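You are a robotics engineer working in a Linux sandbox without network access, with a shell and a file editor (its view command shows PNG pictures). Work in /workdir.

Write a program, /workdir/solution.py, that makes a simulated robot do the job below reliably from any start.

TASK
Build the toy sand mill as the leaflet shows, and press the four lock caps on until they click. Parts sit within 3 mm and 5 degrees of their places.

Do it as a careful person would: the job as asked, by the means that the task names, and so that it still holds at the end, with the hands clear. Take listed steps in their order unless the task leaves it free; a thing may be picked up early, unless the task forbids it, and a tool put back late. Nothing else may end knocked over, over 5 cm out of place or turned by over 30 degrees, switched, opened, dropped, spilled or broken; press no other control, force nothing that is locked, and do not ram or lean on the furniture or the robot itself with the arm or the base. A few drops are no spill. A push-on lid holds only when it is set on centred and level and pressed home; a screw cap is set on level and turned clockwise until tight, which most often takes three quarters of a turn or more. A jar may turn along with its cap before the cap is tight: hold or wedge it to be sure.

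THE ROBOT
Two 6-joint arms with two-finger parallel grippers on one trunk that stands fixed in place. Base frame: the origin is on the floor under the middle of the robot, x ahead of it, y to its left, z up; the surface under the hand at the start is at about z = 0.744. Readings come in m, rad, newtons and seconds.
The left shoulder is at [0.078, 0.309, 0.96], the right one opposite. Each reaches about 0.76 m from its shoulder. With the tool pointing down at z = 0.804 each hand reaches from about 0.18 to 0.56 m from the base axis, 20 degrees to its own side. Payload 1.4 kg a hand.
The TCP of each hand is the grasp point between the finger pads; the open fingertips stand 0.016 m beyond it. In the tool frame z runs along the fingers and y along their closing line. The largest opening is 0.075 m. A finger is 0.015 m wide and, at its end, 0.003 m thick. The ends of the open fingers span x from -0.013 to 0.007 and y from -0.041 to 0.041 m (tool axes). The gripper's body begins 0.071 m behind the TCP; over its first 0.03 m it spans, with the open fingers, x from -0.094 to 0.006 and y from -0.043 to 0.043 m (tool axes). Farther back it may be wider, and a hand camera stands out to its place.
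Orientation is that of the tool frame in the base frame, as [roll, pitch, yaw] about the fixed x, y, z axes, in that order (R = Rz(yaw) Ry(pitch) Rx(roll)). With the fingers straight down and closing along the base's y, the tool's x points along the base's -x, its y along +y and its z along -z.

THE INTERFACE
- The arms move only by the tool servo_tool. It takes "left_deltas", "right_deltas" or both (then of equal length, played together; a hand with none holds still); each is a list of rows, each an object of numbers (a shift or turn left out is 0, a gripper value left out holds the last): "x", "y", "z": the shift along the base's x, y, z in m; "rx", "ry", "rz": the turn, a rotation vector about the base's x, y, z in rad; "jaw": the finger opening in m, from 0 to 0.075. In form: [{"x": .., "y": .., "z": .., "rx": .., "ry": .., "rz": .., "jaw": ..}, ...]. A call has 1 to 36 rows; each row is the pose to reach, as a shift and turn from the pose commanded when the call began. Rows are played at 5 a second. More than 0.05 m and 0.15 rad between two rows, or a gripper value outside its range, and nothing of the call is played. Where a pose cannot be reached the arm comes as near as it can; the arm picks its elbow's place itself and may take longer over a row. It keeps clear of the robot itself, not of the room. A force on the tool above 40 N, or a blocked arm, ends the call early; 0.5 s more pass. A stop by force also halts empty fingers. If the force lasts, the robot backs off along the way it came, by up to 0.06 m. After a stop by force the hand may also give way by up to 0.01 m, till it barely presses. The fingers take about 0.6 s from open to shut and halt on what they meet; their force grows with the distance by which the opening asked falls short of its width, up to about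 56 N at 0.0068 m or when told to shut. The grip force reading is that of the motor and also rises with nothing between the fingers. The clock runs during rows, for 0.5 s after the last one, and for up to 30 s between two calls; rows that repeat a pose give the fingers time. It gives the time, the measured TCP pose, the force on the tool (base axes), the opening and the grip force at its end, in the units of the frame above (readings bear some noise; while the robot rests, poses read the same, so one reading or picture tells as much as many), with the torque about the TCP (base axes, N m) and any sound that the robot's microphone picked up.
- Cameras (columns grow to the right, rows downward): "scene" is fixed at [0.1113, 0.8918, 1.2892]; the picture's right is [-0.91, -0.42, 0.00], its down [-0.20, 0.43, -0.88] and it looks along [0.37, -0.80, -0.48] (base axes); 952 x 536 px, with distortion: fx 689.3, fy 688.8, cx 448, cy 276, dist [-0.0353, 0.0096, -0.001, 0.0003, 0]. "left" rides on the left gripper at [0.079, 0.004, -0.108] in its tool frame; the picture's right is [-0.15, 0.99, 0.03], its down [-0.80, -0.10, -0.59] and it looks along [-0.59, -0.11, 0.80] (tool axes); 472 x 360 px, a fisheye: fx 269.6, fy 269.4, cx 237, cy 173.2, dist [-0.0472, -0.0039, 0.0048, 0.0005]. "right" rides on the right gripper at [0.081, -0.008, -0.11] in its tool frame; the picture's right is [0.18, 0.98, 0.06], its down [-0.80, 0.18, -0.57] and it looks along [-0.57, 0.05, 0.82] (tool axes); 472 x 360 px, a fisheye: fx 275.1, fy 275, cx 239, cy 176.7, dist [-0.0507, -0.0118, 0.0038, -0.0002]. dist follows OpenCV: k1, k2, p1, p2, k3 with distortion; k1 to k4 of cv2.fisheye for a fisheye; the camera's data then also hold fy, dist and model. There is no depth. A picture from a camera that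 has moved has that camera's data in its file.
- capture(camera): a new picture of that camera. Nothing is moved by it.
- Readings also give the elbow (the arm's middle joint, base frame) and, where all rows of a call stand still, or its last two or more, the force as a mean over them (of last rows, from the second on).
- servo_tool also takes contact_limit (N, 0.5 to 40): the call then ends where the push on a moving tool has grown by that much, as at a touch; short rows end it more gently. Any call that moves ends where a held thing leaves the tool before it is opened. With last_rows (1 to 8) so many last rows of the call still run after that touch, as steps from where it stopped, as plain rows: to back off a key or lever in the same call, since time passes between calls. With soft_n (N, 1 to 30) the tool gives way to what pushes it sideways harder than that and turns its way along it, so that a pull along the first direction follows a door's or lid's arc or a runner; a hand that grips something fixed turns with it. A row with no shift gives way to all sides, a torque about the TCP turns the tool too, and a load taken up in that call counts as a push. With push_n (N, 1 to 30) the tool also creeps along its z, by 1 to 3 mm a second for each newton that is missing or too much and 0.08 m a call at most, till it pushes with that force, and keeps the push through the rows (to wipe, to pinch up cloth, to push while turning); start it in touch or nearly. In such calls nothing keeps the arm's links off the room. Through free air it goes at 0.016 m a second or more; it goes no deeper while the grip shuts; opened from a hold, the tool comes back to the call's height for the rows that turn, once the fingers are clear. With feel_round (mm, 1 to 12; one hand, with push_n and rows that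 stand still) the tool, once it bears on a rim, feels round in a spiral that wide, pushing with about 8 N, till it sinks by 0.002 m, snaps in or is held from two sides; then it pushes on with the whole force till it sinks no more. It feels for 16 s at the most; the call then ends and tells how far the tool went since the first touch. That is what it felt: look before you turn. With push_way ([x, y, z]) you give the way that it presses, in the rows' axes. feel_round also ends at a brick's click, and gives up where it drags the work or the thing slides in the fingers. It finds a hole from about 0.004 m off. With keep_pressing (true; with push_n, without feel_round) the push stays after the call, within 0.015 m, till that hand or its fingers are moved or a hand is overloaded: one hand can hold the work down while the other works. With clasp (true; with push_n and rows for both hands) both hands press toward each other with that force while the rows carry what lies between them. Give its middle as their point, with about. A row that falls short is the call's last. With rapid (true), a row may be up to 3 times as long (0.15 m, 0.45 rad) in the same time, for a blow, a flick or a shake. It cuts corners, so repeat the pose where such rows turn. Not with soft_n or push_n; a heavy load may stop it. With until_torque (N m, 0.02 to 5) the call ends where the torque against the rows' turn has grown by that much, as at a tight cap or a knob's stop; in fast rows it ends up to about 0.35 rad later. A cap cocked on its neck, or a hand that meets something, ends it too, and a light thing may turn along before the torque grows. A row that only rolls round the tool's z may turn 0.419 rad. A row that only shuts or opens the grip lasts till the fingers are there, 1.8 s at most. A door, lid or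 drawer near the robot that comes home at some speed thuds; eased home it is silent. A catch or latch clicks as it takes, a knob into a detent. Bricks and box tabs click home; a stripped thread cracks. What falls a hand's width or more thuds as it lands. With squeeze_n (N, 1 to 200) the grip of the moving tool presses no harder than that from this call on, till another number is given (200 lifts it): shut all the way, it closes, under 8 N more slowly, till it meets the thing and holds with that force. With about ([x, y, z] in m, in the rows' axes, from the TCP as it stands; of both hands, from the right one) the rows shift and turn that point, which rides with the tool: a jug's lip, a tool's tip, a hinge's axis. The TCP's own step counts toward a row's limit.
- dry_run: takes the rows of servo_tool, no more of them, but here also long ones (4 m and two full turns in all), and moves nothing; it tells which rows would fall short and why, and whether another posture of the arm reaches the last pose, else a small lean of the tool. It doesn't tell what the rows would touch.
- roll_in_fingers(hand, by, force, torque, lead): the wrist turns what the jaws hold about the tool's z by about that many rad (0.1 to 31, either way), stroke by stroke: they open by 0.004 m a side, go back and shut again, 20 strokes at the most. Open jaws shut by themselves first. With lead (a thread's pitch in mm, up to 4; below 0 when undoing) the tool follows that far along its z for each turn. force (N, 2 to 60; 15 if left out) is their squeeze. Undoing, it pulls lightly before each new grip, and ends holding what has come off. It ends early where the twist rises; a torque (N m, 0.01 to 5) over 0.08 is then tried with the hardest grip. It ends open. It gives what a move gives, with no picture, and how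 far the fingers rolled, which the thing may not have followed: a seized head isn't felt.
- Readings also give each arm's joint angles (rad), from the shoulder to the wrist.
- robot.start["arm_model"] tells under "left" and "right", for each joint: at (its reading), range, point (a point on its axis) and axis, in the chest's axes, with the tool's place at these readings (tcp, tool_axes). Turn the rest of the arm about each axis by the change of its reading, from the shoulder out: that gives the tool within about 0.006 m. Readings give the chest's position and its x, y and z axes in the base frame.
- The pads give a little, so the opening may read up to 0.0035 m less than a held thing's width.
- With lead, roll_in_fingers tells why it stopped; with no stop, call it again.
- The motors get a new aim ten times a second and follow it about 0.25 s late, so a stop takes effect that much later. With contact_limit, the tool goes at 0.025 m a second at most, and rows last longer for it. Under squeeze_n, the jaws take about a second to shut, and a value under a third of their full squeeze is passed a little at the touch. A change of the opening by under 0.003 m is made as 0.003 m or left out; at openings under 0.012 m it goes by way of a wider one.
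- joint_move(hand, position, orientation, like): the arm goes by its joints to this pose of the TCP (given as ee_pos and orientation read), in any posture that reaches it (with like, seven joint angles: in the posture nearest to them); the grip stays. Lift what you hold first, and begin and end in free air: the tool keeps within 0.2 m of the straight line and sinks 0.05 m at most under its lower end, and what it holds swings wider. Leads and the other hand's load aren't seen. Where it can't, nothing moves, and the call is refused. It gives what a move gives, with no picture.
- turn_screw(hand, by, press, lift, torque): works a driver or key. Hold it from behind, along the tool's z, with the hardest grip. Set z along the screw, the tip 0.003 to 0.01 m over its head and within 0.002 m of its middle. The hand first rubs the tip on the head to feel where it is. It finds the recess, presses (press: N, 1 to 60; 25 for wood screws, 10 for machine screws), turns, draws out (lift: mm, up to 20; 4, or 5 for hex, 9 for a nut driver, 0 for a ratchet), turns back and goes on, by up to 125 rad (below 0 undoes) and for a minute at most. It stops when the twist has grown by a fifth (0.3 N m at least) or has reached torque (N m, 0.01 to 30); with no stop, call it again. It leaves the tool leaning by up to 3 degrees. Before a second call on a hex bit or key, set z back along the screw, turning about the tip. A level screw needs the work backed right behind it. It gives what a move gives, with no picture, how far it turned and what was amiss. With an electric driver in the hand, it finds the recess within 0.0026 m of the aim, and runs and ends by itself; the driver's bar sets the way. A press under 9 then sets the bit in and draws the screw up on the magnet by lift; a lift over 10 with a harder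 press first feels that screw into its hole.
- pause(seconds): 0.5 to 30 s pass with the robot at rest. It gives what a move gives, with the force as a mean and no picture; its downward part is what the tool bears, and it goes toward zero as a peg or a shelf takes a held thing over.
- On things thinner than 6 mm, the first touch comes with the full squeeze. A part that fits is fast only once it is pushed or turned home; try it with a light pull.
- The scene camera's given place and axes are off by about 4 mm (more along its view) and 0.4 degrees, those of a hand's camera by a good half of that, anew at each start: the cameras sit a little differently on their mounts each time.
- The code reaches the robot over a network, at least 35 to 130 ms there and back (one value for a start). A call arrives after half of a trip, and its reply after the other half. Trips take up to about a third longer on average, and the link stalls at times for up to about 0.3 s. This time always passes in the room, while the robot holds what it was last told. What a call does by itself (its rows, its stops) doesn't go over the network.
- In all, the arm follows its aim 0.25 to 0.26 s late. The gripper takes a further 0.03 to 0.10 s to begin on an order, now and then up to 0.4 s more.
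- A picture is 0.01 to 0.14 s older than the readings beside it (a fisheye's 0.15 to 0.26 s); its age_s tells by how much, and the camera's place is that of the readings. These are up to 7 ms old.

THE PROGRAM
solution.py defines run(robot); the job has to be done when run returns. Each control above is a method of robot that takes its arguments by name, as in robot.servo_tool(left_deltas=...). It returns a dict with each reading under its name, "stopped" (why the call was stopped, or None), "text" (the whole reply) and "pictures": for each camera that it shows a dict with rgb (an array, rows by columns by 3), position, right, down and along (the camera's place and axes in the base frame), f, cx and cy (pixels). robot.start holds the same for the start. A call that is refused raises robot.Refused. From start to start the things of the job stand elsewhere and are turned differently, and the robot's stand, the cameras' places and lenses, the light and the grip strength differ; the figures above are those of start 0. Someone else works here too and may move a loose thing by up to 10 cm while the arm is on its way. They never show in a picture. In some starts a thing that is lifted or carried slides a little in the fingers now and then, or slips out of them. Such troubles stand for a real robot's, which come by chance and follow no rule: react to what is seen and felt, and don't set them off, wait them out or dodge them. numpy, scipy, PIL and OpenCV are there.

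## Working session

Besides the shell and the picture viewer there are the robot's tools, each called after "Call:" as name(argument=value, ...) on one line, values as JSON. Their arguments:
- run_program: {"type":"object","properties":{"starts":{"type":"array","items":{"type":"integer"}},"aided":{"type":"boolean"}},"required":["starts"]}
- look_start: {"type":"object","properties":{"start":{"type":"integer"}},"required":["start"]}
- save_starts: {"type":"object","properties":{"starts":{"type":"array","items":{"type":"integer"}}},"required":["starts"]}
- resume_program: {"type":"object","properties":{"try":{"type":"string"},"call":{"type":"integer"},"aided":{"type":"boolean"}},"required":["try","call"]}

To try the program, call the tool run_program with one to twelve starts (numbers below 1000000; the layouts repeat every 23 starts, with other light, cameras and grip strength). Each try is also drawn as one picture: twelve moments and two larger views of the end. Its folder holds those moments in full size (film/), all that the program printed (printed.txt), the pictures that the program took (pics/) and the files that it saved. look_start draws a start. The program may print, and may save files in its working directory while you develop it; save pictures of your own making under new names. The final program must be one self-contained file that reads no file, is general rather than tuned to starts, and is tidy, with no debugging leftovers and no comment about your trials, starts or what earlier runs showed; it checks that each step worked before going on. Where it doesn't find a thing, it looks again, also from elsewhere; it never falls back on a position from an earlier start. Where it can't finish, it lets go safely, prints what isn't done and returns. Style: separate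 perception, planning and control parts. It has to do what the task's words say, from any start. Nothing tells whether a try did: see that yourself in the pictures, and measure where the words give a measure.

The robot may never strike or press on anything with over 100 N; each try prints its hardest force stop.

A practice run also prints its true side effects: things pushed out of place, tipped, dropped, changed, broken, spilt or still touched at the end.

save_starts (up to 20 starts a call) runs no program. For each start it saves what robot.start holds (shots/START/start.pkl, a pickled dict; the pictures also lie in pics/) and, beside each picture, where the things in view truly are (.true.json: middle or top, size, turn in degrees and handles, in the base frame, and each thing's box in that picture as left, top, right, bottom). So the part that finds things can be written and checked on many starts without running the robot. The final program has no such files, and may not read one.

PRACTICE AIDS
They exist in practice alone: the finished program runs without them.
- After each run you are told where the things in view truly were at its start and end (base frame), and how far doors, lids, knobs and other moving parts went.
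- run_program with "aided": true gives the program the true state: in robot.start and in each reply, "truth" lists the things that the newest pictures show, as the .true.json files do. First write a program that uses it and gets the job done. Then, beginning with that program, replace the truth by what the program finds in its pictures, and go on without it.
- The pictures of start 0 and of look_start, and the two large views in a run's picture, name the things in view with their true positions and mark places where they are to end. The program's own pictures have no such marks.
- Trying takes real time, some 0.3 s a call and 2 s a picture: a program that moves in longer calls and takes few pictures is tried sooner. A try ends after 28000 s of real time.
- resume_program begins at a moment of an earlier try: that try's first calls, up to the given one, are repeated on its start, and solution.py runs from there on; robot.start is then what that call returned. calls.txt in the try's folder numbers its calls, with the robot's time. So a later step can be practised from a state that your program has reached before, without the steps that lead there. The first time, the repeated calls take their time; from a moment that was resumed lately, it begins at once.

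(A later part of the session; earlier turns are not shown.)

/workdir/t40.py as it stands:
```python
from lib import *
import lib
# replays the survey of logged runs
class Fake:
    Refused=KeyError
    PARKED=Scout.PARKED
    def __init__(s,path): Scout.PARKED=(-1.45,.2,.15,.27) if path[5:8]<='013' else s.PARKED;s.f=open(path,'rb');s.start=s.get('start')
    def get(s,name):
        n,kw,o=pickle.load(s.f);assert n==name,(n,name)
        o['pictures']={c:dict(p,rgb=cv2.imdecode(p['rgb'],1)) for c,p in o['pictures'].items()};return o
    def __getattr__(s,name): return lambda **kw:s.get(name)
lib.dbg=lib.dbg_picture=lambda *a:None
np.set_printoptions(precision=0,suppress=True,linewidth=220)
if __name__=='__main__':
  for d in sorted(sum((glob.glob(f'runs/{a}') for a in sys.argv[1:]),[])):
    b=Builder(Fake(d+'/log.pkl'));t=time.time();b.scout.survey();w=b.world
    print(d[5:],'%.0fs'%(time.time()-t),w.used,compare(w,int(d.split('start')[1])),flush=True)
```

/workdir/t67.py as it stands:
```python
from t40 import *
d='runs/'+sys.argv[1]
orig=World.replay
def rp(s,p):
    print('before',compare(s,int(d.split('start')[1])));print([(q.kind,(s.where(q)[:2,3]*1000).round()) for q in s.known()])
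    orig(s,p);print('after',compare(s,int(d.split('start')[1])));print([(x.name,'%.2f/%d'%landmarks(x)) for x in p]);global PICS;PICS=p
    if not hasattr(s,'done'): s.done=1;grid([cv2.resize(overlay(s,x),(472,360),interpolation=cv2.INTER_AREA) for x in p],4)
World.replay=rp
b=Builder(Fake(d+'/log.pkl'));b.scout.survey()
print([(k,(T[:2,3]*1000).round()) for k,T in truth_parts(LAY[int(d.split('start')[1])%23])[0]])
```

```bash
cd /workdir && sed -n 303,552p src/d_world.py
```

```text
        """Each camera's idea of the table's colour comes from around the base."""
        tint = picture.table_tint(self.where(self.base)[:3, 3]) if self.base.known else None
        tints = self.tints[picture.name]
        if tint is not None:
            tints.append(tint)
        picture.table = np.median(tints or [USUAL_TABLE], 0)

    def observe(self, picture, watched=()):
        """Fit the state to a picture. Where most of a hand's picture doesn't match, the arm's model is doubted first."""
        self.advance(picture.postures)
        picture.camera = self.view(picture)[0]
        self.learn_table(picture)
        x, P = self.x.copy(), self.P
        fitted = self.fit(picture, [])
        if picture.name in HANDS and landmarks(picture)[0] < 0.45:
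            x, P = self.realigned(picture, x, P)
            self.x, self.P = x.copy(), P
            fitted = self.fit(picture, [])
        self.seek_odd_parts(picture, watched, x, P, fitted)
        if self.sieve_is_nested():
            self.match_sieve(picture)

    def realigned(self, picture, x, P):
        """This state with the hand's camera set free and moved, if that makes several things match; else as it is."""
        wander = self.arms[picture.name].wander
        self.x, self.P = x.copy(), P.copy()
        self.P[wander, wander] += ArmModel.ASTRAY ** 2
        for _ in range(2):
            self.fit(picture, [])
        share, count = landmarks(picture)
        if share < 0.65 or count < 2:
            return x, P
        x[wander] = self.x[wander]
        return x, self.P

    def seek_odd_parts(self, picture, watched, x, P, fitted):
        """Parts that don't match a fit from this state are sought in widening circles, and then left out.
        Whether a part has moved in a hand is for that hand's camera to tell."""
        afar = [part for part in self.parts if part.holder in HANDS and part.holder != picture.name]
        (posterior, misfits), strikes, ignored = fitted, collections.Counter(), []
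        for _ in range(4):
            odd = [part for part, misfit in misfits.items() if part not in ignored
                   and (misfit > 22 or ((part in watched or strikes[part]) and shown([picture], part) is False))]
            if not odd:
                break
            strikes.update({part: 3 if part in afar else 1 for part in odd})
            self.x, self.P = x.copy(), P.copy()
            for part, count in strikes.items():
                part.node.loosen(part.play() * (0, 1, 3.5, 0)[count])
            ignored = [part for part in strikes if strikes[part] == 3]
            posterior, misfits = self.fit(picture, ignored)
        self.P = posterior
        for part in ignored:
            picture.matches[part] = (picture.matches.get(part, (0,))[0] * (part not in afar), 0.0)

    def fit(self, picture, ignored):
        """An iterated filter update on the edges. Gives the new covariance and each part's misfit."""
        prior, limit = self.x.copy(), None
        posterior, misfits = self.P, {}
        for _ in range(9):
            things = self.view(picture)[1]
            bodies = self.bodies(things)
            outline = self.telling_edges(picture, things)
            if not len(outline.body):
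                break
            reach = self.reach(picture, outline, things)
            if limit is None:
                limit = min(reach.max(), 18.0)
                sure = np.percentile(np.append(reach[outline.body < len(self.known())], 50), 20)
                if sure > 14:
                    outline.common_shift(picture, bodies, min(1.5 * sure, 50))
            reach = np.clip(reach, 2.5, max(limit, 2.5))
            outline.seek(picture, bodies, reach)
            for again in range(2):
                things = self.view(picture)[1] if again else things
                H, g, misfits = self.normal_equations(picture, outline, things, reach, ignored)
                posterior = np.linalg.solve(np.eye(self.SIZE) + self.P @ H, self.P)
                self.x = prior - posterior @ (g + H @ (prior - self.x))
            if limit <= 2.5:
                break
            limit /= 1.7
        picture.camera = self.view(picture)[0]
        return (posterior + posterior.T) / 2, misfits

    def sieve_is_nested(self):
        """Whether the sieve is in or just over the mill's hopper, where its edges are mixed up with the rim's."""
        return ({self.sieve, self.hopper} <= set(self.known()) and self.hopper.holder is self.base
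                and np.linalg.norm((self.where(self.sieve) - self.where(self.hopper))[:3, 3]) < (HOPPER_HEIGHT + 10) * MM)

    def match_sieve(self, picture):
        """In the hopper the sieve is matched by its silhouette. Once it is let go, the hands' pictures vote on how
        it rests."""
        sieve, silhouette = self.sieve, Silhouette(self, picture, self.sieve, 0.006, 100)
        if sieve.holder is self.base and picture.name in HANDS:
            rests = [self.where(self.hopper) @ pose(T[:3, 3] * self.scale, T[:3, :3]) for T in SIEVE_RESTS]
            votes = sieve.votes + np.array([silhouette.gains(T).sum() for T in rests])
            self.attach(sieve, self.base, rests[votes.argmax()])
            sieve.votes = votes
            dbg("      votes", votes[7:].max() - votes[:7].max())  # dev
        gains = silhouette.gains(self.where(sieve))
        picture.matches[sieve] = len(gains) // 30, min(2 * (gains > 0).sum() / max(len(gains), 1), 1.0)

    def telling_edges(self, picture, things):
        """The outlines of the parts and of the camera's own empty fingers, but for those that mislead: inside the
        filled hopper, on the sieve's knob in the fingers' shade, and on its glossy disc when seen edge on."""
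        nested = self.sieve_is_nested()
        outline = Outline(picture, self.bodies(things), [
            index for index, (owner, kind, _) in enumerate(things)
            if kind in KIT or (owner == picture.name and not self.postures[owner].gripping)])
        for index, (owner, _, guess) in enumerate(things):
            others, radius, height = outline.body != index, np.hypot(*outline.local.T[:2]), outline.local[:, 2]
            if owner is self.sieve:
                glare = abs(unit(inverse(guess.T)[:3, 3])[2]) < (0.1 if picture.name in HANDS else 0.4)
                outline.keep(others | ~(nested | np.where(height > 0.003, owner.holder in HANDS, glare)))
            elif owner is self.hopper and nested:
                outline.keep(others | (radius > (HOPPER_RADIUS - 1) * MM) | (height < 2 * SPOUT_HEIGHT * MM))
        return outline

    def reach(self, picture, outline, things):
        """How far from each outline point its edge may lie, in pixels."""
        reach = np.zeros(len(outline.body))
        across = (picture.rays(outline.pixel + outline.normal) - unit(outline.point)) * picture.focal[0] ** 2
        across /= np.linalg.norm(outline.point, axis=1, keepdims=True)
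        slopes = np.c_[across, np.cross(outline.point, across)]
        for index in np.unique(outline.body):
            own, twist = outline.body == index, things[index][2].slopes
            variance = ((slopes[own] @ (twist @ self.P @ twist.T)) * slopes[own]).sum(1)
            reach[own] = 2.5 + 2.5 * np.sqrt(np.abs(variance))
        return reach

    def normal_equations(self, picture, outline, things, reach, ignored):
        H, g, misfits = np.zeros_like(self.P), np.zeros_like(self.x), {}
        swell = self.swell[picture.name]
        picture.matches = {}
        for index in np.unique(outline.body):
            owner, kind, guess = things[index]
            is_part = kind in KIT
            residual, slopes, weight, matched = outline.equations(index, guess.T, self.scale if is_part else 1.0,
                                                                  self.x[swell], reach[outline.body == index] / 4)
            share = matched.mean()
            h, pull = slopes.T * weight @ slopes, slopes.T @ (weight * residual)
            damping = np.linalg.inv(np.eye(8) + h @ self.shared_error(picture, kind, guess.T))
            h, pull = damping @ h, damping @ pull
            chain = np.vstack([guess.slopes, np.zeros((2, self.SIZE))])
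            chain[6, self.size_index] = chain[7, swell] = is_part
            trusted = share > 0.4 and len(residual) >= 6 and owner not in ignored
            if is_part:
                own = chain[:, owner.node.index] * owner.play()
                misfits[owner] = trusted * (pull @ own) @ np.linalg.solve(own.T @ h @ own + np.eye(6), pull @ own)
                picture.matches[owner] = (len(residual), share)
            if trusted:
                H += chain.T @ h @ chain
                g += chain.T @ pull
        return H, g, misfits

    def shared_error(self, picture, kind, T):
        """Covariance of the error that all edges of one body have in common."""
        shape = SHAPES[kind]
        centre = apply(T, shape.centre)
        pixels = self.BLUR.get(PAINT.get(kind, "dark"), 0.15)
        shift = math.hypot(pixels * np.linalg.norm(centre) / picture.focal[0], 0.00007)
        about = np.eye(8)
        about[:6, :6] = adjoint(pose(centre))
        return about * np.square([shift] * 3 + [shift / shape.radius] * 3 + [0.001, pixels]) @ about.T

    def replay(self, pictures):
        """Estimate everything anew from these pictures, beginning at the present best guess."""
        now = self.postures
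        self.P = self.first_doubt * 0.1
        for part in self.known():
            self.lay(part, self.where(part))
        for picture in pictures:
            self.observe(picture)
        self.advance(now)
        return self


# ======================================================================================
# Perception: finding parts on the table
# ======================================================================================

Match = collections.namedtuple("Match", "grade share T")


class Finder:
    """Looks for parts that aren't known yet in pictures whose cameras' poses are."""

    ON_TABLE, ANYHOW = [0, 1, 5], [0, 1, 2, 3, 4, 5]

    def __init__(self, world, pictures, least_edges=18):
        self.world, self.pictures, self.least_edges = world, pictures, least_edges
        self.likes, self.robot_bodies = [], []
        now = world.postures
        for picture in pictures:
            world.postures = picture.postures
            robot = [body for body in world.bodies(world.view(picture)[1]) if body[0] not in KIT]
            self.robot_bodies.append(robot)
            self.likes.append(self.colour_maps(picture, robot))
        world.postures = now

    @staticmethod
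    def colour_maps(picture, robot):
        """At half size: how much each pixel looks like each paint, and how much like none."""
        size = (picture.width // 2, picture.height // 2)
        rgb = cv2.resize(picture.rgb, size, interpolation=cv2.INTER_AREA).astype(np.float32)
        pixels = np.stack(np.meshgrid(np.arange(1.5, picture.width, 4), np.arange(1.5, picture.height, 4)), -1)
        hidden = (first_hits(robot, picture.rays(pixels.reshape(-1, 2)))[0] >= 0).reshape(pixels.shape[:2])
        clear = cv2.resize((picture.inside(pixels, 0) & ~hidden).astype(np.float32), size) > 0.9
        colours = chroma(rgb)
        maps = {paint: likeness(colours, paint, picture.table) for paint in COLOURS}
        maps["none"] = (1 - np.max(list(maps.values()), axis=0)) * clear
        maps["white"] = likeness(colours, "white", picture.table) * np.clip((rgb.min(2) - 60) / 30, 0, 1) * clear
        maps["table"] = maps["none"] * (np.linalg.norm(colours - picture.table, axis=-1) < 0.085) * (rgb.max(2) > 55)
        return {name: (255 * value).astype(np.uint8) for name, value in maps.items()}

    def votes(self, points, names):
        """For points in the room, the sums of some colour maps over the pictures."""
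        total = np.zeros((len(names), len(points)))
        for picture, maps in zip(self.pictures, self.likes):
            pixels = picture.locate(points)
            seen = np.flatnonzero(picture.inside(pixels, 1))
            u, v = ((pixels[seen] + 0.5) / 2).astype(int).T
            total[:, seen] += np.array([maps[name][v, u] for name in names]) / 255
        return total

    def support(self, points, paint):
        """From -1.5 to 1: whether the pictures agree that there is something of this paint at the points."""
        own, bare = self.votes(points, (paint, "none"))
        bare = np.maximum(bare - own, 0) if paint == "white" else bare
        return (own - 1.5 * bare) / (own + bare + 0.7)

    def bare_table(self, spots):
        """Whether the pictures show the table top at these spots (x, y)."""
        table, bare = self.votes(level(spots, self.world.table_height), ("table", "none"))
        return table > 0.6 * bare + 0.2

    def table_top(self):
        """Spots (x, y), each with how far it lies within what looks like table top, and how far within the area
        that the parts span, where there surely is table."""
        x, y = np.meshgrid(np.arange(0.17, 0.8, 0.015), np.arange(-0.8, 0.8, 0.015))
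        spots = np.c_[x.ravel(), y.ravel()]
        top = self.bare_table(spots)
        for height in (0.005, 0.04):
            top |= self.taken(level(spots, self.world.table_height + height), 0.02)
        inland = ndimage.distance_transform_edt(ndimage.binary_closing(top.reshape(x.shape), np.ones((3, 3)))) * 0.015
        sides = ConvexHull(np.vstack([apply(T, part.shape.corners)[:, :2] for part, T in self.world.scene()])).equations
        within = -(spots @ sides[:, :2].T + sides[:, 2]).max(1).reshape(x.shape)
        return np.dstack([x, y, inland - 0.015, within])[::2, ::2].reshape(-1, 4)

    def hot_spots(self, kind, height):
```

```bash
cd /workdir && python3 t67.py 014_start27
```

```text
before missing ['short', 'hopper', 'sieve', 'big', 'small', 'deck', 'cap', 'cap', 'cap', 'cap'] dz -4.4 ds 0.0112 gauge 10.9mm 0.9844 worst 0.6 mm (short) yaw 0.4
[('base', array([545., 214.])), ('tall', array([460., 598.])), ('tall', array([321., 456.])), ('short', array([541., 431.]))]
after missing ['short', 'hopper', 'sieve', 'big', 'small', 'deck', 'cap', 'cap', 'cap', 'cap'] dz -3.3 ds 0.0096 gauge 10.6mm 0.9873 worst 0.5 mm (short) yaw 0.4
[('scene', '1.00/4'), ('left', '0.98/4'), ('right', '0.00/0'), ('left', '0.97/4'), ('left', '1.00/1'), ('left', '0.98/1'), ('left', '0.99/2'), ('left', '0.96/3'), ('right', '0.00/0'), ('right', '0.00/0'), ('right', '0.00/0'), ('right', '1.00/0'), ('right', '1.00/0')]
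before missing ['short', 'hopper', 'sieve', 'big', 'small', 'deck', 'cap', 'cap'] dz -3.3 ds 0.0096 gauge 11.3mm 0.9888 worst 0.7 mm (cap) yaw 0.4
[('base', array([545., 215.])), ('tall', array([459., 597.])), ('tall', array([321., 456.])), ('short', array([541., 431.])), ('cap', array([367., 165.])), ('cap', array([354., 102.]))]
after missing ['short', 'hopper', 'sieve', 'big', 'small', 'deck', 'cap', 'cap'] dz -3.2 ds 0.0098 gauge 11.6mm 0.9889 worst 0.7 mm (cap) yaw 0.3
[('scene', '0.97/5'), ('left', '0.98/6'), ('right', '0.10/1'), ('left', '0.97/6'), ('left', '1.00/3'), ('left', '0.98/1'), ('left', '0.99/2'), ('left', '0.96/3'), ('right', '0.01/0'), ('right', '0.00/0'), ('right', '0.00/0'), ('right', '1.00/0'), ('right', '1.00/0')]
before missing ['short', 'hopper', 'sieve', 'big', 'small', 'deck', 'cap', 'cap'] dz -3.2 ds 0.0098 gauge 11.6mm 0.9889 worst 0.7 mm (cap) yaw 0.3
[('base', array([545., 214.])), ('tall', array([459., 597.])), ('tall', array([321., 456.])), ('short', array([540., 430.])), ('cap', array([367., 165.])), ('cap', array([354., 101.]))]
after missing ['short', 'hopper', 'sieve', 'big', 'small', 'deck', 'cap', 'cap'] dz -2.9 ds 0.0093 gauge 11.4mm 0.9895 worst 0.8 mm (cap) yaw 0.3
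[('scene', '0.97/5'), ('left', '0.98/6'), ('right', '0.10/1'), ('left', '0.97/6'), ('left', '1.00/3'), ('left', '0.98/1'), ('left', '0.99/2'), ('left', '0.96/3'), ('right', '0.00/0'), ('right', '0.00/0'), ('right', '0.00/0'), ('right', '1.00/0'), ('right', '1.00/0')]
before missing ['short', 'sieve', 'big', 'small', 'deck', 'cap', 'cap'] dz -2.9 ds 0.0093 gauge 126.8mm 0.3158 worst 430.3 mm (hopper) yaw 0.3
[('base', array([544., 214.])), ('tall', array([459., 597.])), ('tall', array([321., 456.])), ('short', array([540., 430.])), ('hopper', array([278., 794.])), ('cap', array([366., 165.])), ('cap', array([354., 101.]))]
after missing ['short', 'sieve', 'big', 'small', 'deck', 'cap', 'cap'] dz -3.1 ds 0.0081 gauge 126.8mm 0.3171 worst 431.0 mm (hopper) yaw 0.2
[('scene', '0.97/5'), ('left', '0.98/6'), ('right', '0.99/4'), ('left', '0.97/6'), ('left', '1.00/3'), ('left', '0.98/1'), ('left', '0.99/2'), ('left', '0.88/3'), ('right', '0.99/2'), ('right', '0.76/2'), ('right', '0.87/6'), ('right', '1.00/0'), ('right', '1.00/0')]
[('base', array([535., 224.])), ('short', array([531., 437.])), ('short', array([281., 247.])), ('big', array([232., 501.])), ('tall', array([452., 602.])), ('tall', array([315., 463.])), ('small', array([420., 488.])), ('deck', array([616., -13.])), ('hopper', array([ 266., -141.])), ('sieve', array([398.,  13.])), ('cap', array([ 435., -272.])), ('cap', array([358., 175.])), ('cap', array([279., -31.])), ('cap', array([346., 112.]))]
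```

View /workdir/v/a.jpg

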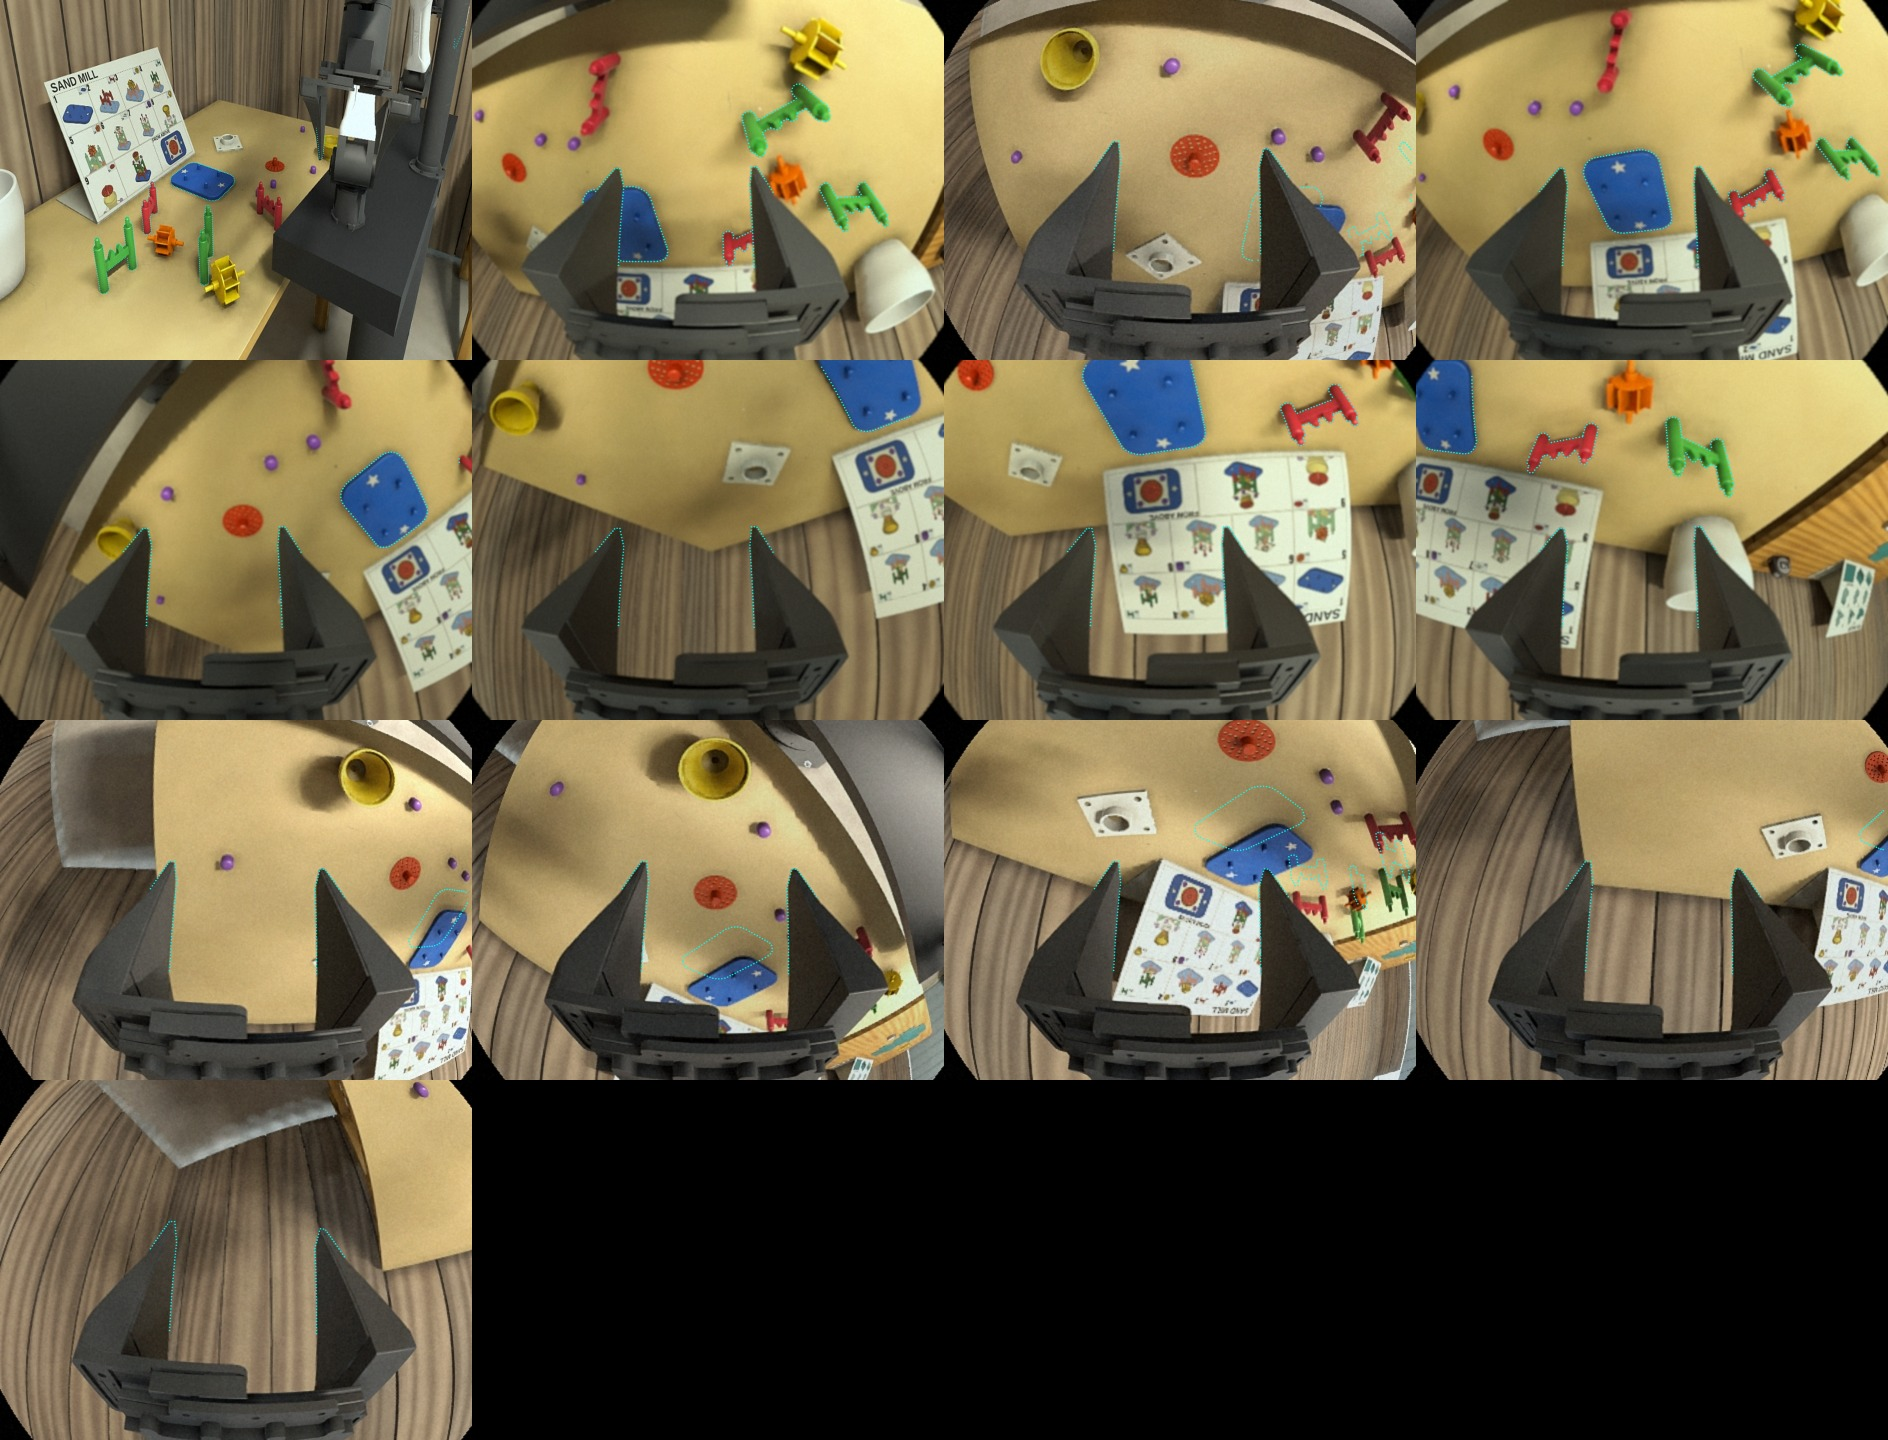

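```bash
cd /workdir && cat src/g_task.py
```

```text
# ======================================================================================
# The job: looking around
# ======================================================================================

class Scout:
    """Takes the cameras where they are needed, with one arm over the table at a time."""

    # Azimuth toward the robot's middle, reach, tilt and height of the tool.
    SURVEY = ((0.1, 0.26, 0.1, 0.24), (0.75, 0.28, 0.15, 0.24), (0.65, 0.42, 0.6, 0.24), (0.1, 0.4, 0.6, 0.24),
              (-0.5, 0.38, 0.5, 0.24))
    SEARCH = [(azimuth, reach, tilt, 0.29) for azimuth in (-1.0, -0.45, 0.1, 0.65, 1.1)
              for reach, tilt in ((0.22, 0.2), (0.44, 0.65))][:-1]
    PARKED = (-1.8, 0.185, 0.25, 0.3)
    FEWEST_EDGES = 12

    def __init__(self, rig):
        self.rig, self.world = rig, rig.world
        self.parked, self.absences = set(), collections.Counter()

    def lookout(self, hand, azimuth, reach, tilt, height):
        yaw = rot(EZ * azimuth * (-1 if hand == "left" else 1))
        position = self.rig.arms[hand].kin.origin * [1, 1, 0] + yaw @ [reach, 0, self.world.table_height + height]
        return pose(position, yaw @ rot(EY * (math.pi - tilt)))

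    def go(self, hand, lookout):
        arm = self.rig.arms[hand]
        arm.travel_to(arm.kin.inverse(self.lookout(hand, *lookout)), WIDEST)

    def park(self, hand):
        if hand not in self.parked:
            self.go(hand, self.PARKED)
            self.parked.add(hand)

    def take_arm(self, hand):
        self.park(HANDS[hand == "left"])
        self.parked.discard(hand)
        return self.rig.arms[hand]

    def snap_from(self, hand, lookout):
        self.take_arm(hand)
        self.go(hand, lookout)
        return self.rig.snap(hand)

    def near_views(self, spot, distance, openly):
        """A hand's picture of a spot and one of the scene; then the same from another side."""
        for hand, T in viewpoints(self.world, spot, distance, self.parked, openly):
            self.take_arm(hand).travel(T, WIDEST)
            yield [self.rig.snap(hand), self.rig.snap("scene")]

    def survey(self):
        """Map the parts and calibrate the arms. Gives the spots of the table top."""
        world, rig = self.world, self.rig
        pictures = list(rig.first_pictures)
        for lookouts in (self.SURVEY, self.SEARCH):
            pictures += [self.snap_from(hand, lookout) for hand in HANDS for lookout in lookouts]
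            self.park(HANDS[-1])
            pictures.insert(0, rig.snap("scene"))
            make_map(world, pictures)
            for picture in pictures: dbg_picture(rig, picture, [])  # dev
            dbg("missing", [p.kind for p in world.parts if not p.known], "scale %.4f" % world.scale)  # dev
            if world.base.known:
                return Finder(world, pictures).table_top()
        raise Setback("the mill base isn't to be seen")

    def watch(self, cameras, parts):
        """Update the world from new pictures, and make sure that these parts are there."""
        pictures = [self.rig.snap(camera) for camera in cameras]
        lost = next(track(self.world, pictures, parts), None)
        for picture in pictures: dbg_picture(self.rig, picture, parts)  # dev
        for part, (count, share) in pictures[0].matches.items():
            if part.holder is None and not part.built and count >= 20:
                self.absences[part] = (self.absences[part] + 1) * (share < 0.15)
                part.known = self.absences[part] < 2
                if not part.known: dbg("   ABSENT", part.kind)  # dev
        if lost is not None:
            lost.known = False
            raise Setback(f"the {NAMES[lost.kind]} isn't where it was")

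    def review(self, parts):
        """Look from two sides at where these parts were last. Gives those that aren't there."""
        world, verdicts = self.world, {part: [None if part.known else False] for part in parts}
        watched = [part for part in parts if part is world.base or not part.known]
        for part in watched:
            part.known = True
        spots = np.array([world.where(part)[:3, 3] for part in parts])
        for pictures in self.near_views((spots.mean(0) + spots[spots[:, 2].argmax()]) / 2 + 0.01 * EZ, 0.15, False):
            list(track(world, pictures, watched))
            for picture in pictures: dbg_picture(self.rig, picture, parts)  # dev
            for part in parts:
                verdicts[part].append(shown(pictures, part))
        return [part for part in parts if False in verdicts[part] and True not in verdicts[part]]

    def examine(self, part, distance, pictures):
        """Look for a part near where it is supposed to be, however it lies. Adds to the pictures."""
        world, silhouettes = self.world, []
        near = [picture for pair in self.near_views(world.middle(part), distance, True) for picture in pair]
        dbg("   looking for", part.kind, world.middle(part) * 1000, distance)  # dev
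        pictures += near
        part.known = False
        for picture in near:
            world.observe(picture)
            silhouettes.append(Silhouette(world, picture, part, 0.12, 170))
        finder = Finder(world, near or pictures, self.FEWEST_EDGES)
        T = best_pose(finder.lying_matches(part, 1.0) + finder.tumbled_matches(part, silhouettes), 0.62)
        if T is not None:
            world.discover(part, T)
            for picture in near:
                world.observe(picture, [part])
        for picture in near: dbg_picture(self.rig, picture, [part])  # dev
        dbg("   examined", part.kind, part.known, world.middle(part) * 1000, "lean %.0f" % np.degrees(lean_of(part.kind, world.where(part))), dbg_true(self, part))  # dev

    def spy(self, part, pictures, ruled_out):
        """Look for a part on the table in pictures from afar, away from some spots."""
        matches = Finder(self.world, pictures, self.FEWEST_EDGES).lying_matches(part, 0.9)
        T = best_pose([match for match in matches
                       if all(np.linalg.norm(match.T[:3, 3] - spot) > 0.05 for spot in ruled_out)], 0.55)
        if T is not None:
            self.world.discover(part, T)

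    def search(self, part):
        """Look for a lost part where it last was, on the mill, and then from ever more places.
        What is found is looked at closely."""
        world, pictures, ruled_out = self.world, [self.rig.snap("scene")], []
        world.observe(pictures[0])
        last, lookouts, self.absences[part] = world.where(part), list(itertools.product(HANDS, self.SEARCH)), 0

        def detour(hand, lookout):
            aim = apply(self.lookout(hand, *lookout), [-0.05, 0, 0.3])
            return np.linalg.norm((aim - last[:3, 3])[:2]) + 0.15 * (hand in self.parked)

        self.examine(part, 0.13, pictures)
        if not part.known and world.base.known:
            world.suppose(part, pose(np.mean([world.middle(other) for other in world.known() if other.built], 0)))
            self.examine(part, 0.16, pictures)
        while lookouts:
            if not part.known and len(ruled_out) < 5:
                self.spy(part, pictures, ruled_out)
            if part.known:
                ruled_out.append(world.where(part)[:3, 3])
                self.examine(part, 0.04 + 1.3 * part.shape.radius, pictures)
            if part.known:
                return
            world.suppose(part, last)
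            lookouts.sort(key=lambda choice: -detour(*choice))
            pictures.append(self.snap_from(*lookouts.pop()))
            world.observe(pictures[-1])
            dbg_picture(self.rig, pictures[-1], [])  # dev


# ======================================================================================
# The job: handling one part
# ======================================================================================

class Handler:
    """Picks up, slides, sets down and fits parts, and checks each of these."""

    EMPTY_GAP, DRAG_FORCE, LEE = 0.0004, 5.0, 0.0006
    DITHER = np.array([(0, 0, 0), (0, 0, 0), (0, 1, 0), (0, -1, 0), (1, 0, 0), (-1, 0, 0)]) * 0.0012
    FORCES = {"cap": (6, 14, 22, 30, 36), "short": (5, 10), "tall": (5, 10), "deck": (4, 8), "big": (3,), "small": (3,)}
    PADS = 0.01 * EZ

    def __init__(self, rig, scout):
        self.rig, self.world, self.scout = rig, rig.world, scout
        self.low_arm, self.picked_at = None, None

    def reach_for(self, arm, part, hold):
        """Bring the fingers to a hold, guided by the hand's camera."""
        target = lambda lift: self.world.where(part) @ shifted(hold.T, lift * hold.way)
        planned = target(0)
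        arm.travel(target(0.045), hold.opening(PICK_SLACK))
        self.scout.watch([arm.hand], [part])
        if apart(target(0), planned) > 0.008:
            raise Setback(f"the {NAMES[part.kind]} has moved")
        self.low_arm = arm
        arm.glide(target(0.002))
        self.scout.watch([arm.hand], [part])
        dbg("   seen", arm.miss(target(0), self.PADS) * 1000)  # dev
        if np.linalg.norm(arm.miss(target(0), self.PADS)[:3]) > 0.012:
            raise Setback(f"the fingers don't get to the {NAMES[part.kind]}")
        arm.settle(target(0), self.PADS, np.array([1, 1, 1.3, 0.04, 0.04, 0.03]), 0.0016)

    def grasp(self, arm, part, hold):
        self.picked_at = arm.tool
        arm.grip()
        dbg("   gap %.1f of %.1f" % (arm.gap * 1000, hold.width * 1000))  # dev
        if arm.gap < self.EMPTY_GAP or abs(arm.gap + PAD_GIVE - hold.width) > 0.004:
            part.known = False
            raise Setback(f"the fingers missed the {NAMES[part.kind]}")

    def pick(self, arm, part, hold):
        self.reach_for(arm, part, hold)
        aimed = self.world.where(part) @ hold.T
        self.grasp(arm, part, hold)
        across = arm.tool[:3, 1]
        centred = shifted(aimed, across * (across @ (arm.tool - aimed)[:3, 3]))
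        self.world.attach(part, arm.hand, centred @ inverse(hold.seated), pivot=self.PADS)
        self.rise(0.03)
        before = part.node.guess().T  # dev
        self.scout.watch([arm.hand, "scene"], [part])
        dbg("   in hand", difference(part.node.guess().T, before) * 1000, "gap %.1f" % (arm.gap * 1000))  # dev
        if apart(inverse(part.node.guess().T), hold.seated) > 0.009:
            raise Setback(f"the {NAMES[part.kind]} has shifted in the fingers")

    def slide(self, arm, part, hold, goal):
        """Move a part over the table, gripped or hooked."""
        world = self.world
        self.reach_for(arm, part, hold)
        if hold.width:
            self.grasp(arm, part, hold)
        in_hand = inverse(arm.tool) @ world.where(part)
        arm.glide(goal @ inverse(in_hand), 0.004, free=False, force=0 if hold.width else self.DRAG_FORCE)
        world.lay(part, pose((arm.tool @ in_hand)[:3, 3], goal[:3, :3]), 4.0)
        if hold.width:
            arm.open(hold.opening(RELEASE_SLACK))
        self.rise()
        self.scout.watch([arm.hand, "scene"], [part])
        dbg("   slid", difference(world.where(part), goal) * 1000)  # dev

    def lower_and_open(self, arm, T):
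        if np.linalg.norm((T - arm.tool)[:3, 3]) > 0.01:
            arm.travel(shifted(T, 0.025 * EZ))
            self.low_arm = arm
            arm.glide(T, 0.005, free=False)
        self.low_arm = arm
        arm.open(arm.gap + PAD_GIVE + RELEASE_SLACK)

    def set_down(self, arm, part, goal):
        """A part that is let go leaning tips by itself, and has to be found anew."""
        world = self.world
        self.lower_and_open(arm, shifted(goal @ inverse(part.node.guess().T), -0.001 * EZ))
        world.lay(part, pose(world.where(part)[:3, 3], goal[:3, :3]))
        part.known = lean_of(part.kind, goal) < 0.05
        self.rise()
        if part.known:
            self.scout.watch([arm.hand], [part])

    def fit(self, arm, part, seat, turn):
        """Put the held part into its seat and let go. Tells whether it went in."""
        world = self.world
        watched = [part, world.base] + [below.part for below, _ in seat.anchors]
        watch = lambda: self.scout.watch([arm.hand, "scene"], watched)
        target = lambda offset: seat.actual(world) @ pose(offset) @ turn @ inverse(part.node.guess().T)
        arm.travel(target((seat.entry + 0.025) * EZ))
        planned = target(0 * EZ)
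        for dither in self.DITHER:
            watch()
            if apart(target(0 * EZ), planned) > 0.008:
                raise Setback(f"the {NAMES[part.kind]} or its seat has shifted")
            self.low_arm = arm
            aim = dither + self.lee(arm, part) @ seat.actual(world)[:3, :3]
            arm.glide(target(aim + (seat.entry + 0.004) * EZ))
            self.line_up(arm, part, lambda: target(aim + (seat.entry + 0.003) * EZ), watch)
            if (self.push_in(arm, part, seat, target(aim)) if part.kind in self.FORCES else
                    self.ease_in(arm, part, seat, target, aim, watch)):
                break
            arm.glide(shifted(arm.tool, 0.018 * EZ), free=False)
            self.shake(watched)
        else:
            return False
        T = world.where(part)
        if part.kind == "cap":
            seat.fill(part)
            T = seat.actual(world)
        world.attach(part, world.base, T, 2.0)
        self.shake(watched)
        arm.open(arm.gap + PAD_GIVE + RELEASE_SLACK)
        self.rise()
        watch()
        dbg("   RESULT", difference(world.where(part), seat.nominal(world) @ turn) * 1000, np.array(seat.offset(world, part)) * [1000, 1000, 57.3]); dbg_truth(self, part)  # dev
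        return True

    def lee(self, arm, part):
        """A part that lands on a pin is pushed the way that the arm yields, so it's aimed a little to the other side."""
        return -self.LEE * (part.kind in PINNED) * unit(arm.yielding(part.node.guess().T[:3, 3]) * [1, 1, 0])

    @staticmethod
    def gauge(part, height):
        """The held part's place on the tool, and how much its misses along and about each axis matter."""
        return part.node.guess().T[:3, 3], np.array([1, 1, height, 0.03, 0.03, 0.005 if part.kind in ROUND else 0.04])

    def line_up(self, arm, part, target, watch, free=True):
        """Correct the held part's pose until the cameras agree that it's right."""
        focus, weights = self.gauge(part, 0.3 if free else 0.5)
        for _ in range(4):
            arm.settle(target(), focus, weights, 0.0009, free)
            watch()
            dbg("   seen", arm.miss(target(), focus) * 1000)  # dev
            miss = np.linalg.norm(arm.miss(target(), focus) * weights)
            if miss < 0.0012:
                break
        if miss > 0.005:
            raise Setback(f"the {NAMES[part.kind]} doesn't get to its seat")

    def push_in(self, arm, part, seat, home):
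        """Lower the part and press. Tells whether it went home: a cap must click."""
        (focus, weights), clicks = self.gauge(part, 0.3), self.rig.clicks
        arm.nudge(home, focus, weights, free=False)
        dbg("   in", arm.miss(home, focus) * 1000, arm.force)  # dev
        height = lambda: -arm.miss(home, focus)[2]
        clicked = lambda: part.kind == "cap" and self.rig.clicks > clicks
        for force in self.FORCES[part.kind]:
            astray = np.linalg.norm(arm.miss(home, focus)[:2]) > 0.004
            if clicked() or astray or (force > 6 and height() > seat.entry - 0.003):
                return clicked()
            arm.press(force, focus, np.clip(height(), 0, 0.004))
            dbg("   push", force, arm.miss(home, focus) * 1000, arm.force)  # dev
            if part.kind != "cap" and height() < 0.002:
                break
        return clicked() if part.kind == "cap" else height() < 0.0035

    def ease_in(self, arm, part, seat, target, aim, watch):
        """Lower a part that has play in its seat, and centre it just before it bears. Tells whether it is down."""
        focus, weights = self.gauge(part, 0.3)
        height = lambda: -arm.miss(target(aim), focus)[2]
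        arm.nudge(target(aim + 0.001 * EZ), focus, weights, free=False)
        dbg("   in", arm.miss(target(aim), focus) * 1000, arm.force)  # dev
        if height() < 0.7 * seat.entry:
            self.line_up(arm, part, lambda: target(seat.centring(self.world) + 0.001 * EZ), watch, free=False)
        return height() < 0.003

    @staticmethod
    def shake(parts):
        """Parts that have touched each other may have moved a little."""
        for part in set(parts):
            part.node.loosen(part.play() * (0.25 if part.holder is None else 0.5))

    def rise(self, height=0.04):
        """Lift the hand that is down at the work, if there is one."""
        arm, self.low_arm = self.low_arm, None
        if arm is not None:
            arm.glide(shifted(arm.tool, height * EZ), free=False)

    def put_back(self):
        """Let go of what a hand holds, at the place that it was taken from."""
        for hand, arm in self.rig.arms.items():
            if arm.gripping:
                self.lower_and_open(arm, self.picked_at if arm.gap > self.EMPTY_GAP else arm.tool)
            for part in self.world.parts:
                if part.holder == hand:
                    self.world.lose(part)
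        self.rise()

    def recover(self, seat):
        """After a setback: get clear of the work, and keep only a grip that is known to be good."""
        world = self.world
        for part in [part for part in world.parts if part.holder in HANDS]:
            arm = self.rig.arms[part.holder]
            if arm.gripping and arm.gap > self.EMPTY_GAP:
                self.rise()
                if part.known:
                    return
            elif part.kind == seat.kind and np.linalg.norm((seat.actual(world) - world.where(part))[:2, 3]) < 0.02:
                world.attach(part, world.base, seat.actual(world), 3.0)
                part.known = False
        self.put_back()


# ======================================================================================
# The job: building the mill
# ======================================================================================

class Builder:
    """Works through the leaflet, one checked move at a time."""

    MOST_ROUNDS, MOST_SETBACKS = 110, 10

    def __init__(self, robot):
        self.rig = Rig(robot)
        self.world, self.scout = self.rig.world, Scout(self.rig)
        self.handler, self.seats = Handler(self.rig, self.scout), leaflet(self.world.base)
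        self.foreman, self.regrip, self.inspected = None, False, False
        self.setbacks, self.vain_searches = collections.Counter(), collections.Counter()

    def open_seat(self):
        return next((seat for seat in self.seats if seat.part is None), None)

    def mill(self):
        return [part for part in self.world.parts if self.world.base in (part, part.holder)]

    def attempt(self, action, *arguments):
        try:
            action(*arguments)
            return True
        except (Setback, self.rig.robot.Refused) as setback:
            print("Setback:", setback)
            dbg("SETBACK", setback)  # dev
            return False

    def build(self):
        for _ in range(self.MOST_ROUNDS):
            seat = self.open_seat()
            if self.inspected or self.setbacks[seat] >= self.MOST_SETBACKS:
                return
            self.setbacks[seat] += not self.attempt(self.work_toward, seat)

    def work_toward(self, seat):
        """Do the one thing that is due to get this seat filled, or with none left, to be sure of the mill."""
        self.handler.recover(seat)
        dbg_checkpoint(self)  # dev
        if self.foreman is None:
            self.foreman = Foreman(self.world, self.seats, self.scout.survey())
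        elif seat is None or not all(part.known for part in self.mill()):
            self.inspect()
        elif self.missing(seat):
            self.search(self.missing(seat)[0])
        else:
            move, self.regrip = self.foreman.next_move(seat, self.regrip), False
            if move is None:
                self.handler.put_back()
                self.doubt(seat.kind)
                raise Setback(f"no way is seen to fit a {NAMES[seat.kind]}")
            dbg_move(self, move)  # dev
            try:
                self.carry_out(move, seat)
            except Setback:
                move.part.mishaps[move.hand].append(self.world.where(move.hand))
                raise

    def missing(self, seat):
        """Lost parts that are worth a search now: once when they get lost, and again when their turn comes."""
        busy = any(self.world.held(hand) for hand in HANDS)
        return [part for part in self.world.parts
                if not (part.known or busy) and self.vain_searches[part] < 1 + (part.kind == seat.kind)]

    def search(self, part):
        self.scout.search(part)
        self.vain_searches[part] = 0 if part.known else self.vain_searches[part] + 1

    def doubt(self, kind):
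        """Have the loose parts of this kind looked at again."""
        for part in self.world.known():
            part.known = part.built or part.kind != kind

    def carry_out(self, move, seat):
        handler, part, turn = self.handler, move.part, inverse(seat.actual(self.world)) @ move.goal
        arm = self.scout.take_arm(move.hand)
        if move.action == "slide":
            handler.slide(arm, part, move.hold, move.goal)
            return
        if part.holder != move.hand:
            handler.pick(arm, part, move.hold)
        if move.action == "relay":
            handler.set_down(arm, part, move.goal)
        elif not handler.fit(arm, part, seat, turn):
            self.regrip = True
            raise Setback(f"the {NAMES[part.kind]} doesn't go in")
        elif seat.holds(self.world, part):
            seat.fill(part)
        elif not part.built:
            part.known = False
            raise Setback(f"the {NAMES[part.kind]} doesn't seem to sit right")

    def inspect(self):
        """Look the mill over. A part is taken to be gone only if nothing holds it down."""
        world = self.world
        self.handler.put_back()
        gone = self.scout.review(self.mill())
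        dbg("   INSPECT gone", [p.kind for p in gone], [(s.kind, np.array(s.offset(world, s.part)) * [1000, 1000, 57.3]) for s in self.seats if s.part])  # dev
        if world.base in gone:
            world.base.known = False
            self.scout.search(world.base)
            raise Setback("the mill base has moved")
        due = self.open_seat()
        for seat in reversed(self.seats):
            held_down = seat.kind == "cap" or any(other.part and other.spot[2] > seat.spot[2] for other in self.seats)
            if seat.part and not held_down and (seat.part in gone or not seat.holds(world, seat.part)):
                seat.part.built, seat.part = False, None
        for part in [part for part in self.mill() if not part.built]:
            if part in gone:
                world.lose(part)
            elif due is self.open_seat() and due.kind == part.kind != "cap" and due.holds(world, part):
                due.fill(part)
        self.inspected = self.open_seat() is None

    def finish(self):
        """Let go, take the hands clear, and tell how things stand."""
        def clear_away():
            self.handler.recover(self.open_seat())
            self.handler.put_back()
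            for hand in HANDS:
                self.scout.park(hand)

        any(self.attempt(clear_away) for _ in range(3))
        undone = [NAMES[seat.kind] for seat in self.seats if seat.part is None]
        doubtful = [NAMES[seat.kind] for seat in self.seats
                    if seat.part and seat.kind not in PINNED and not seat.holds(self.world, seat.part)]
        print("Not fitted: " + ", ".join(undone) if undone else "The sand mill is built, and all four caps clicked.")
        if doubtful:
            print("May not sit exactly in place: " + ", ".join(doubtful))
        dbg("NOT DONE" if undone else "DONE", undone, doubtful)  # dev
```

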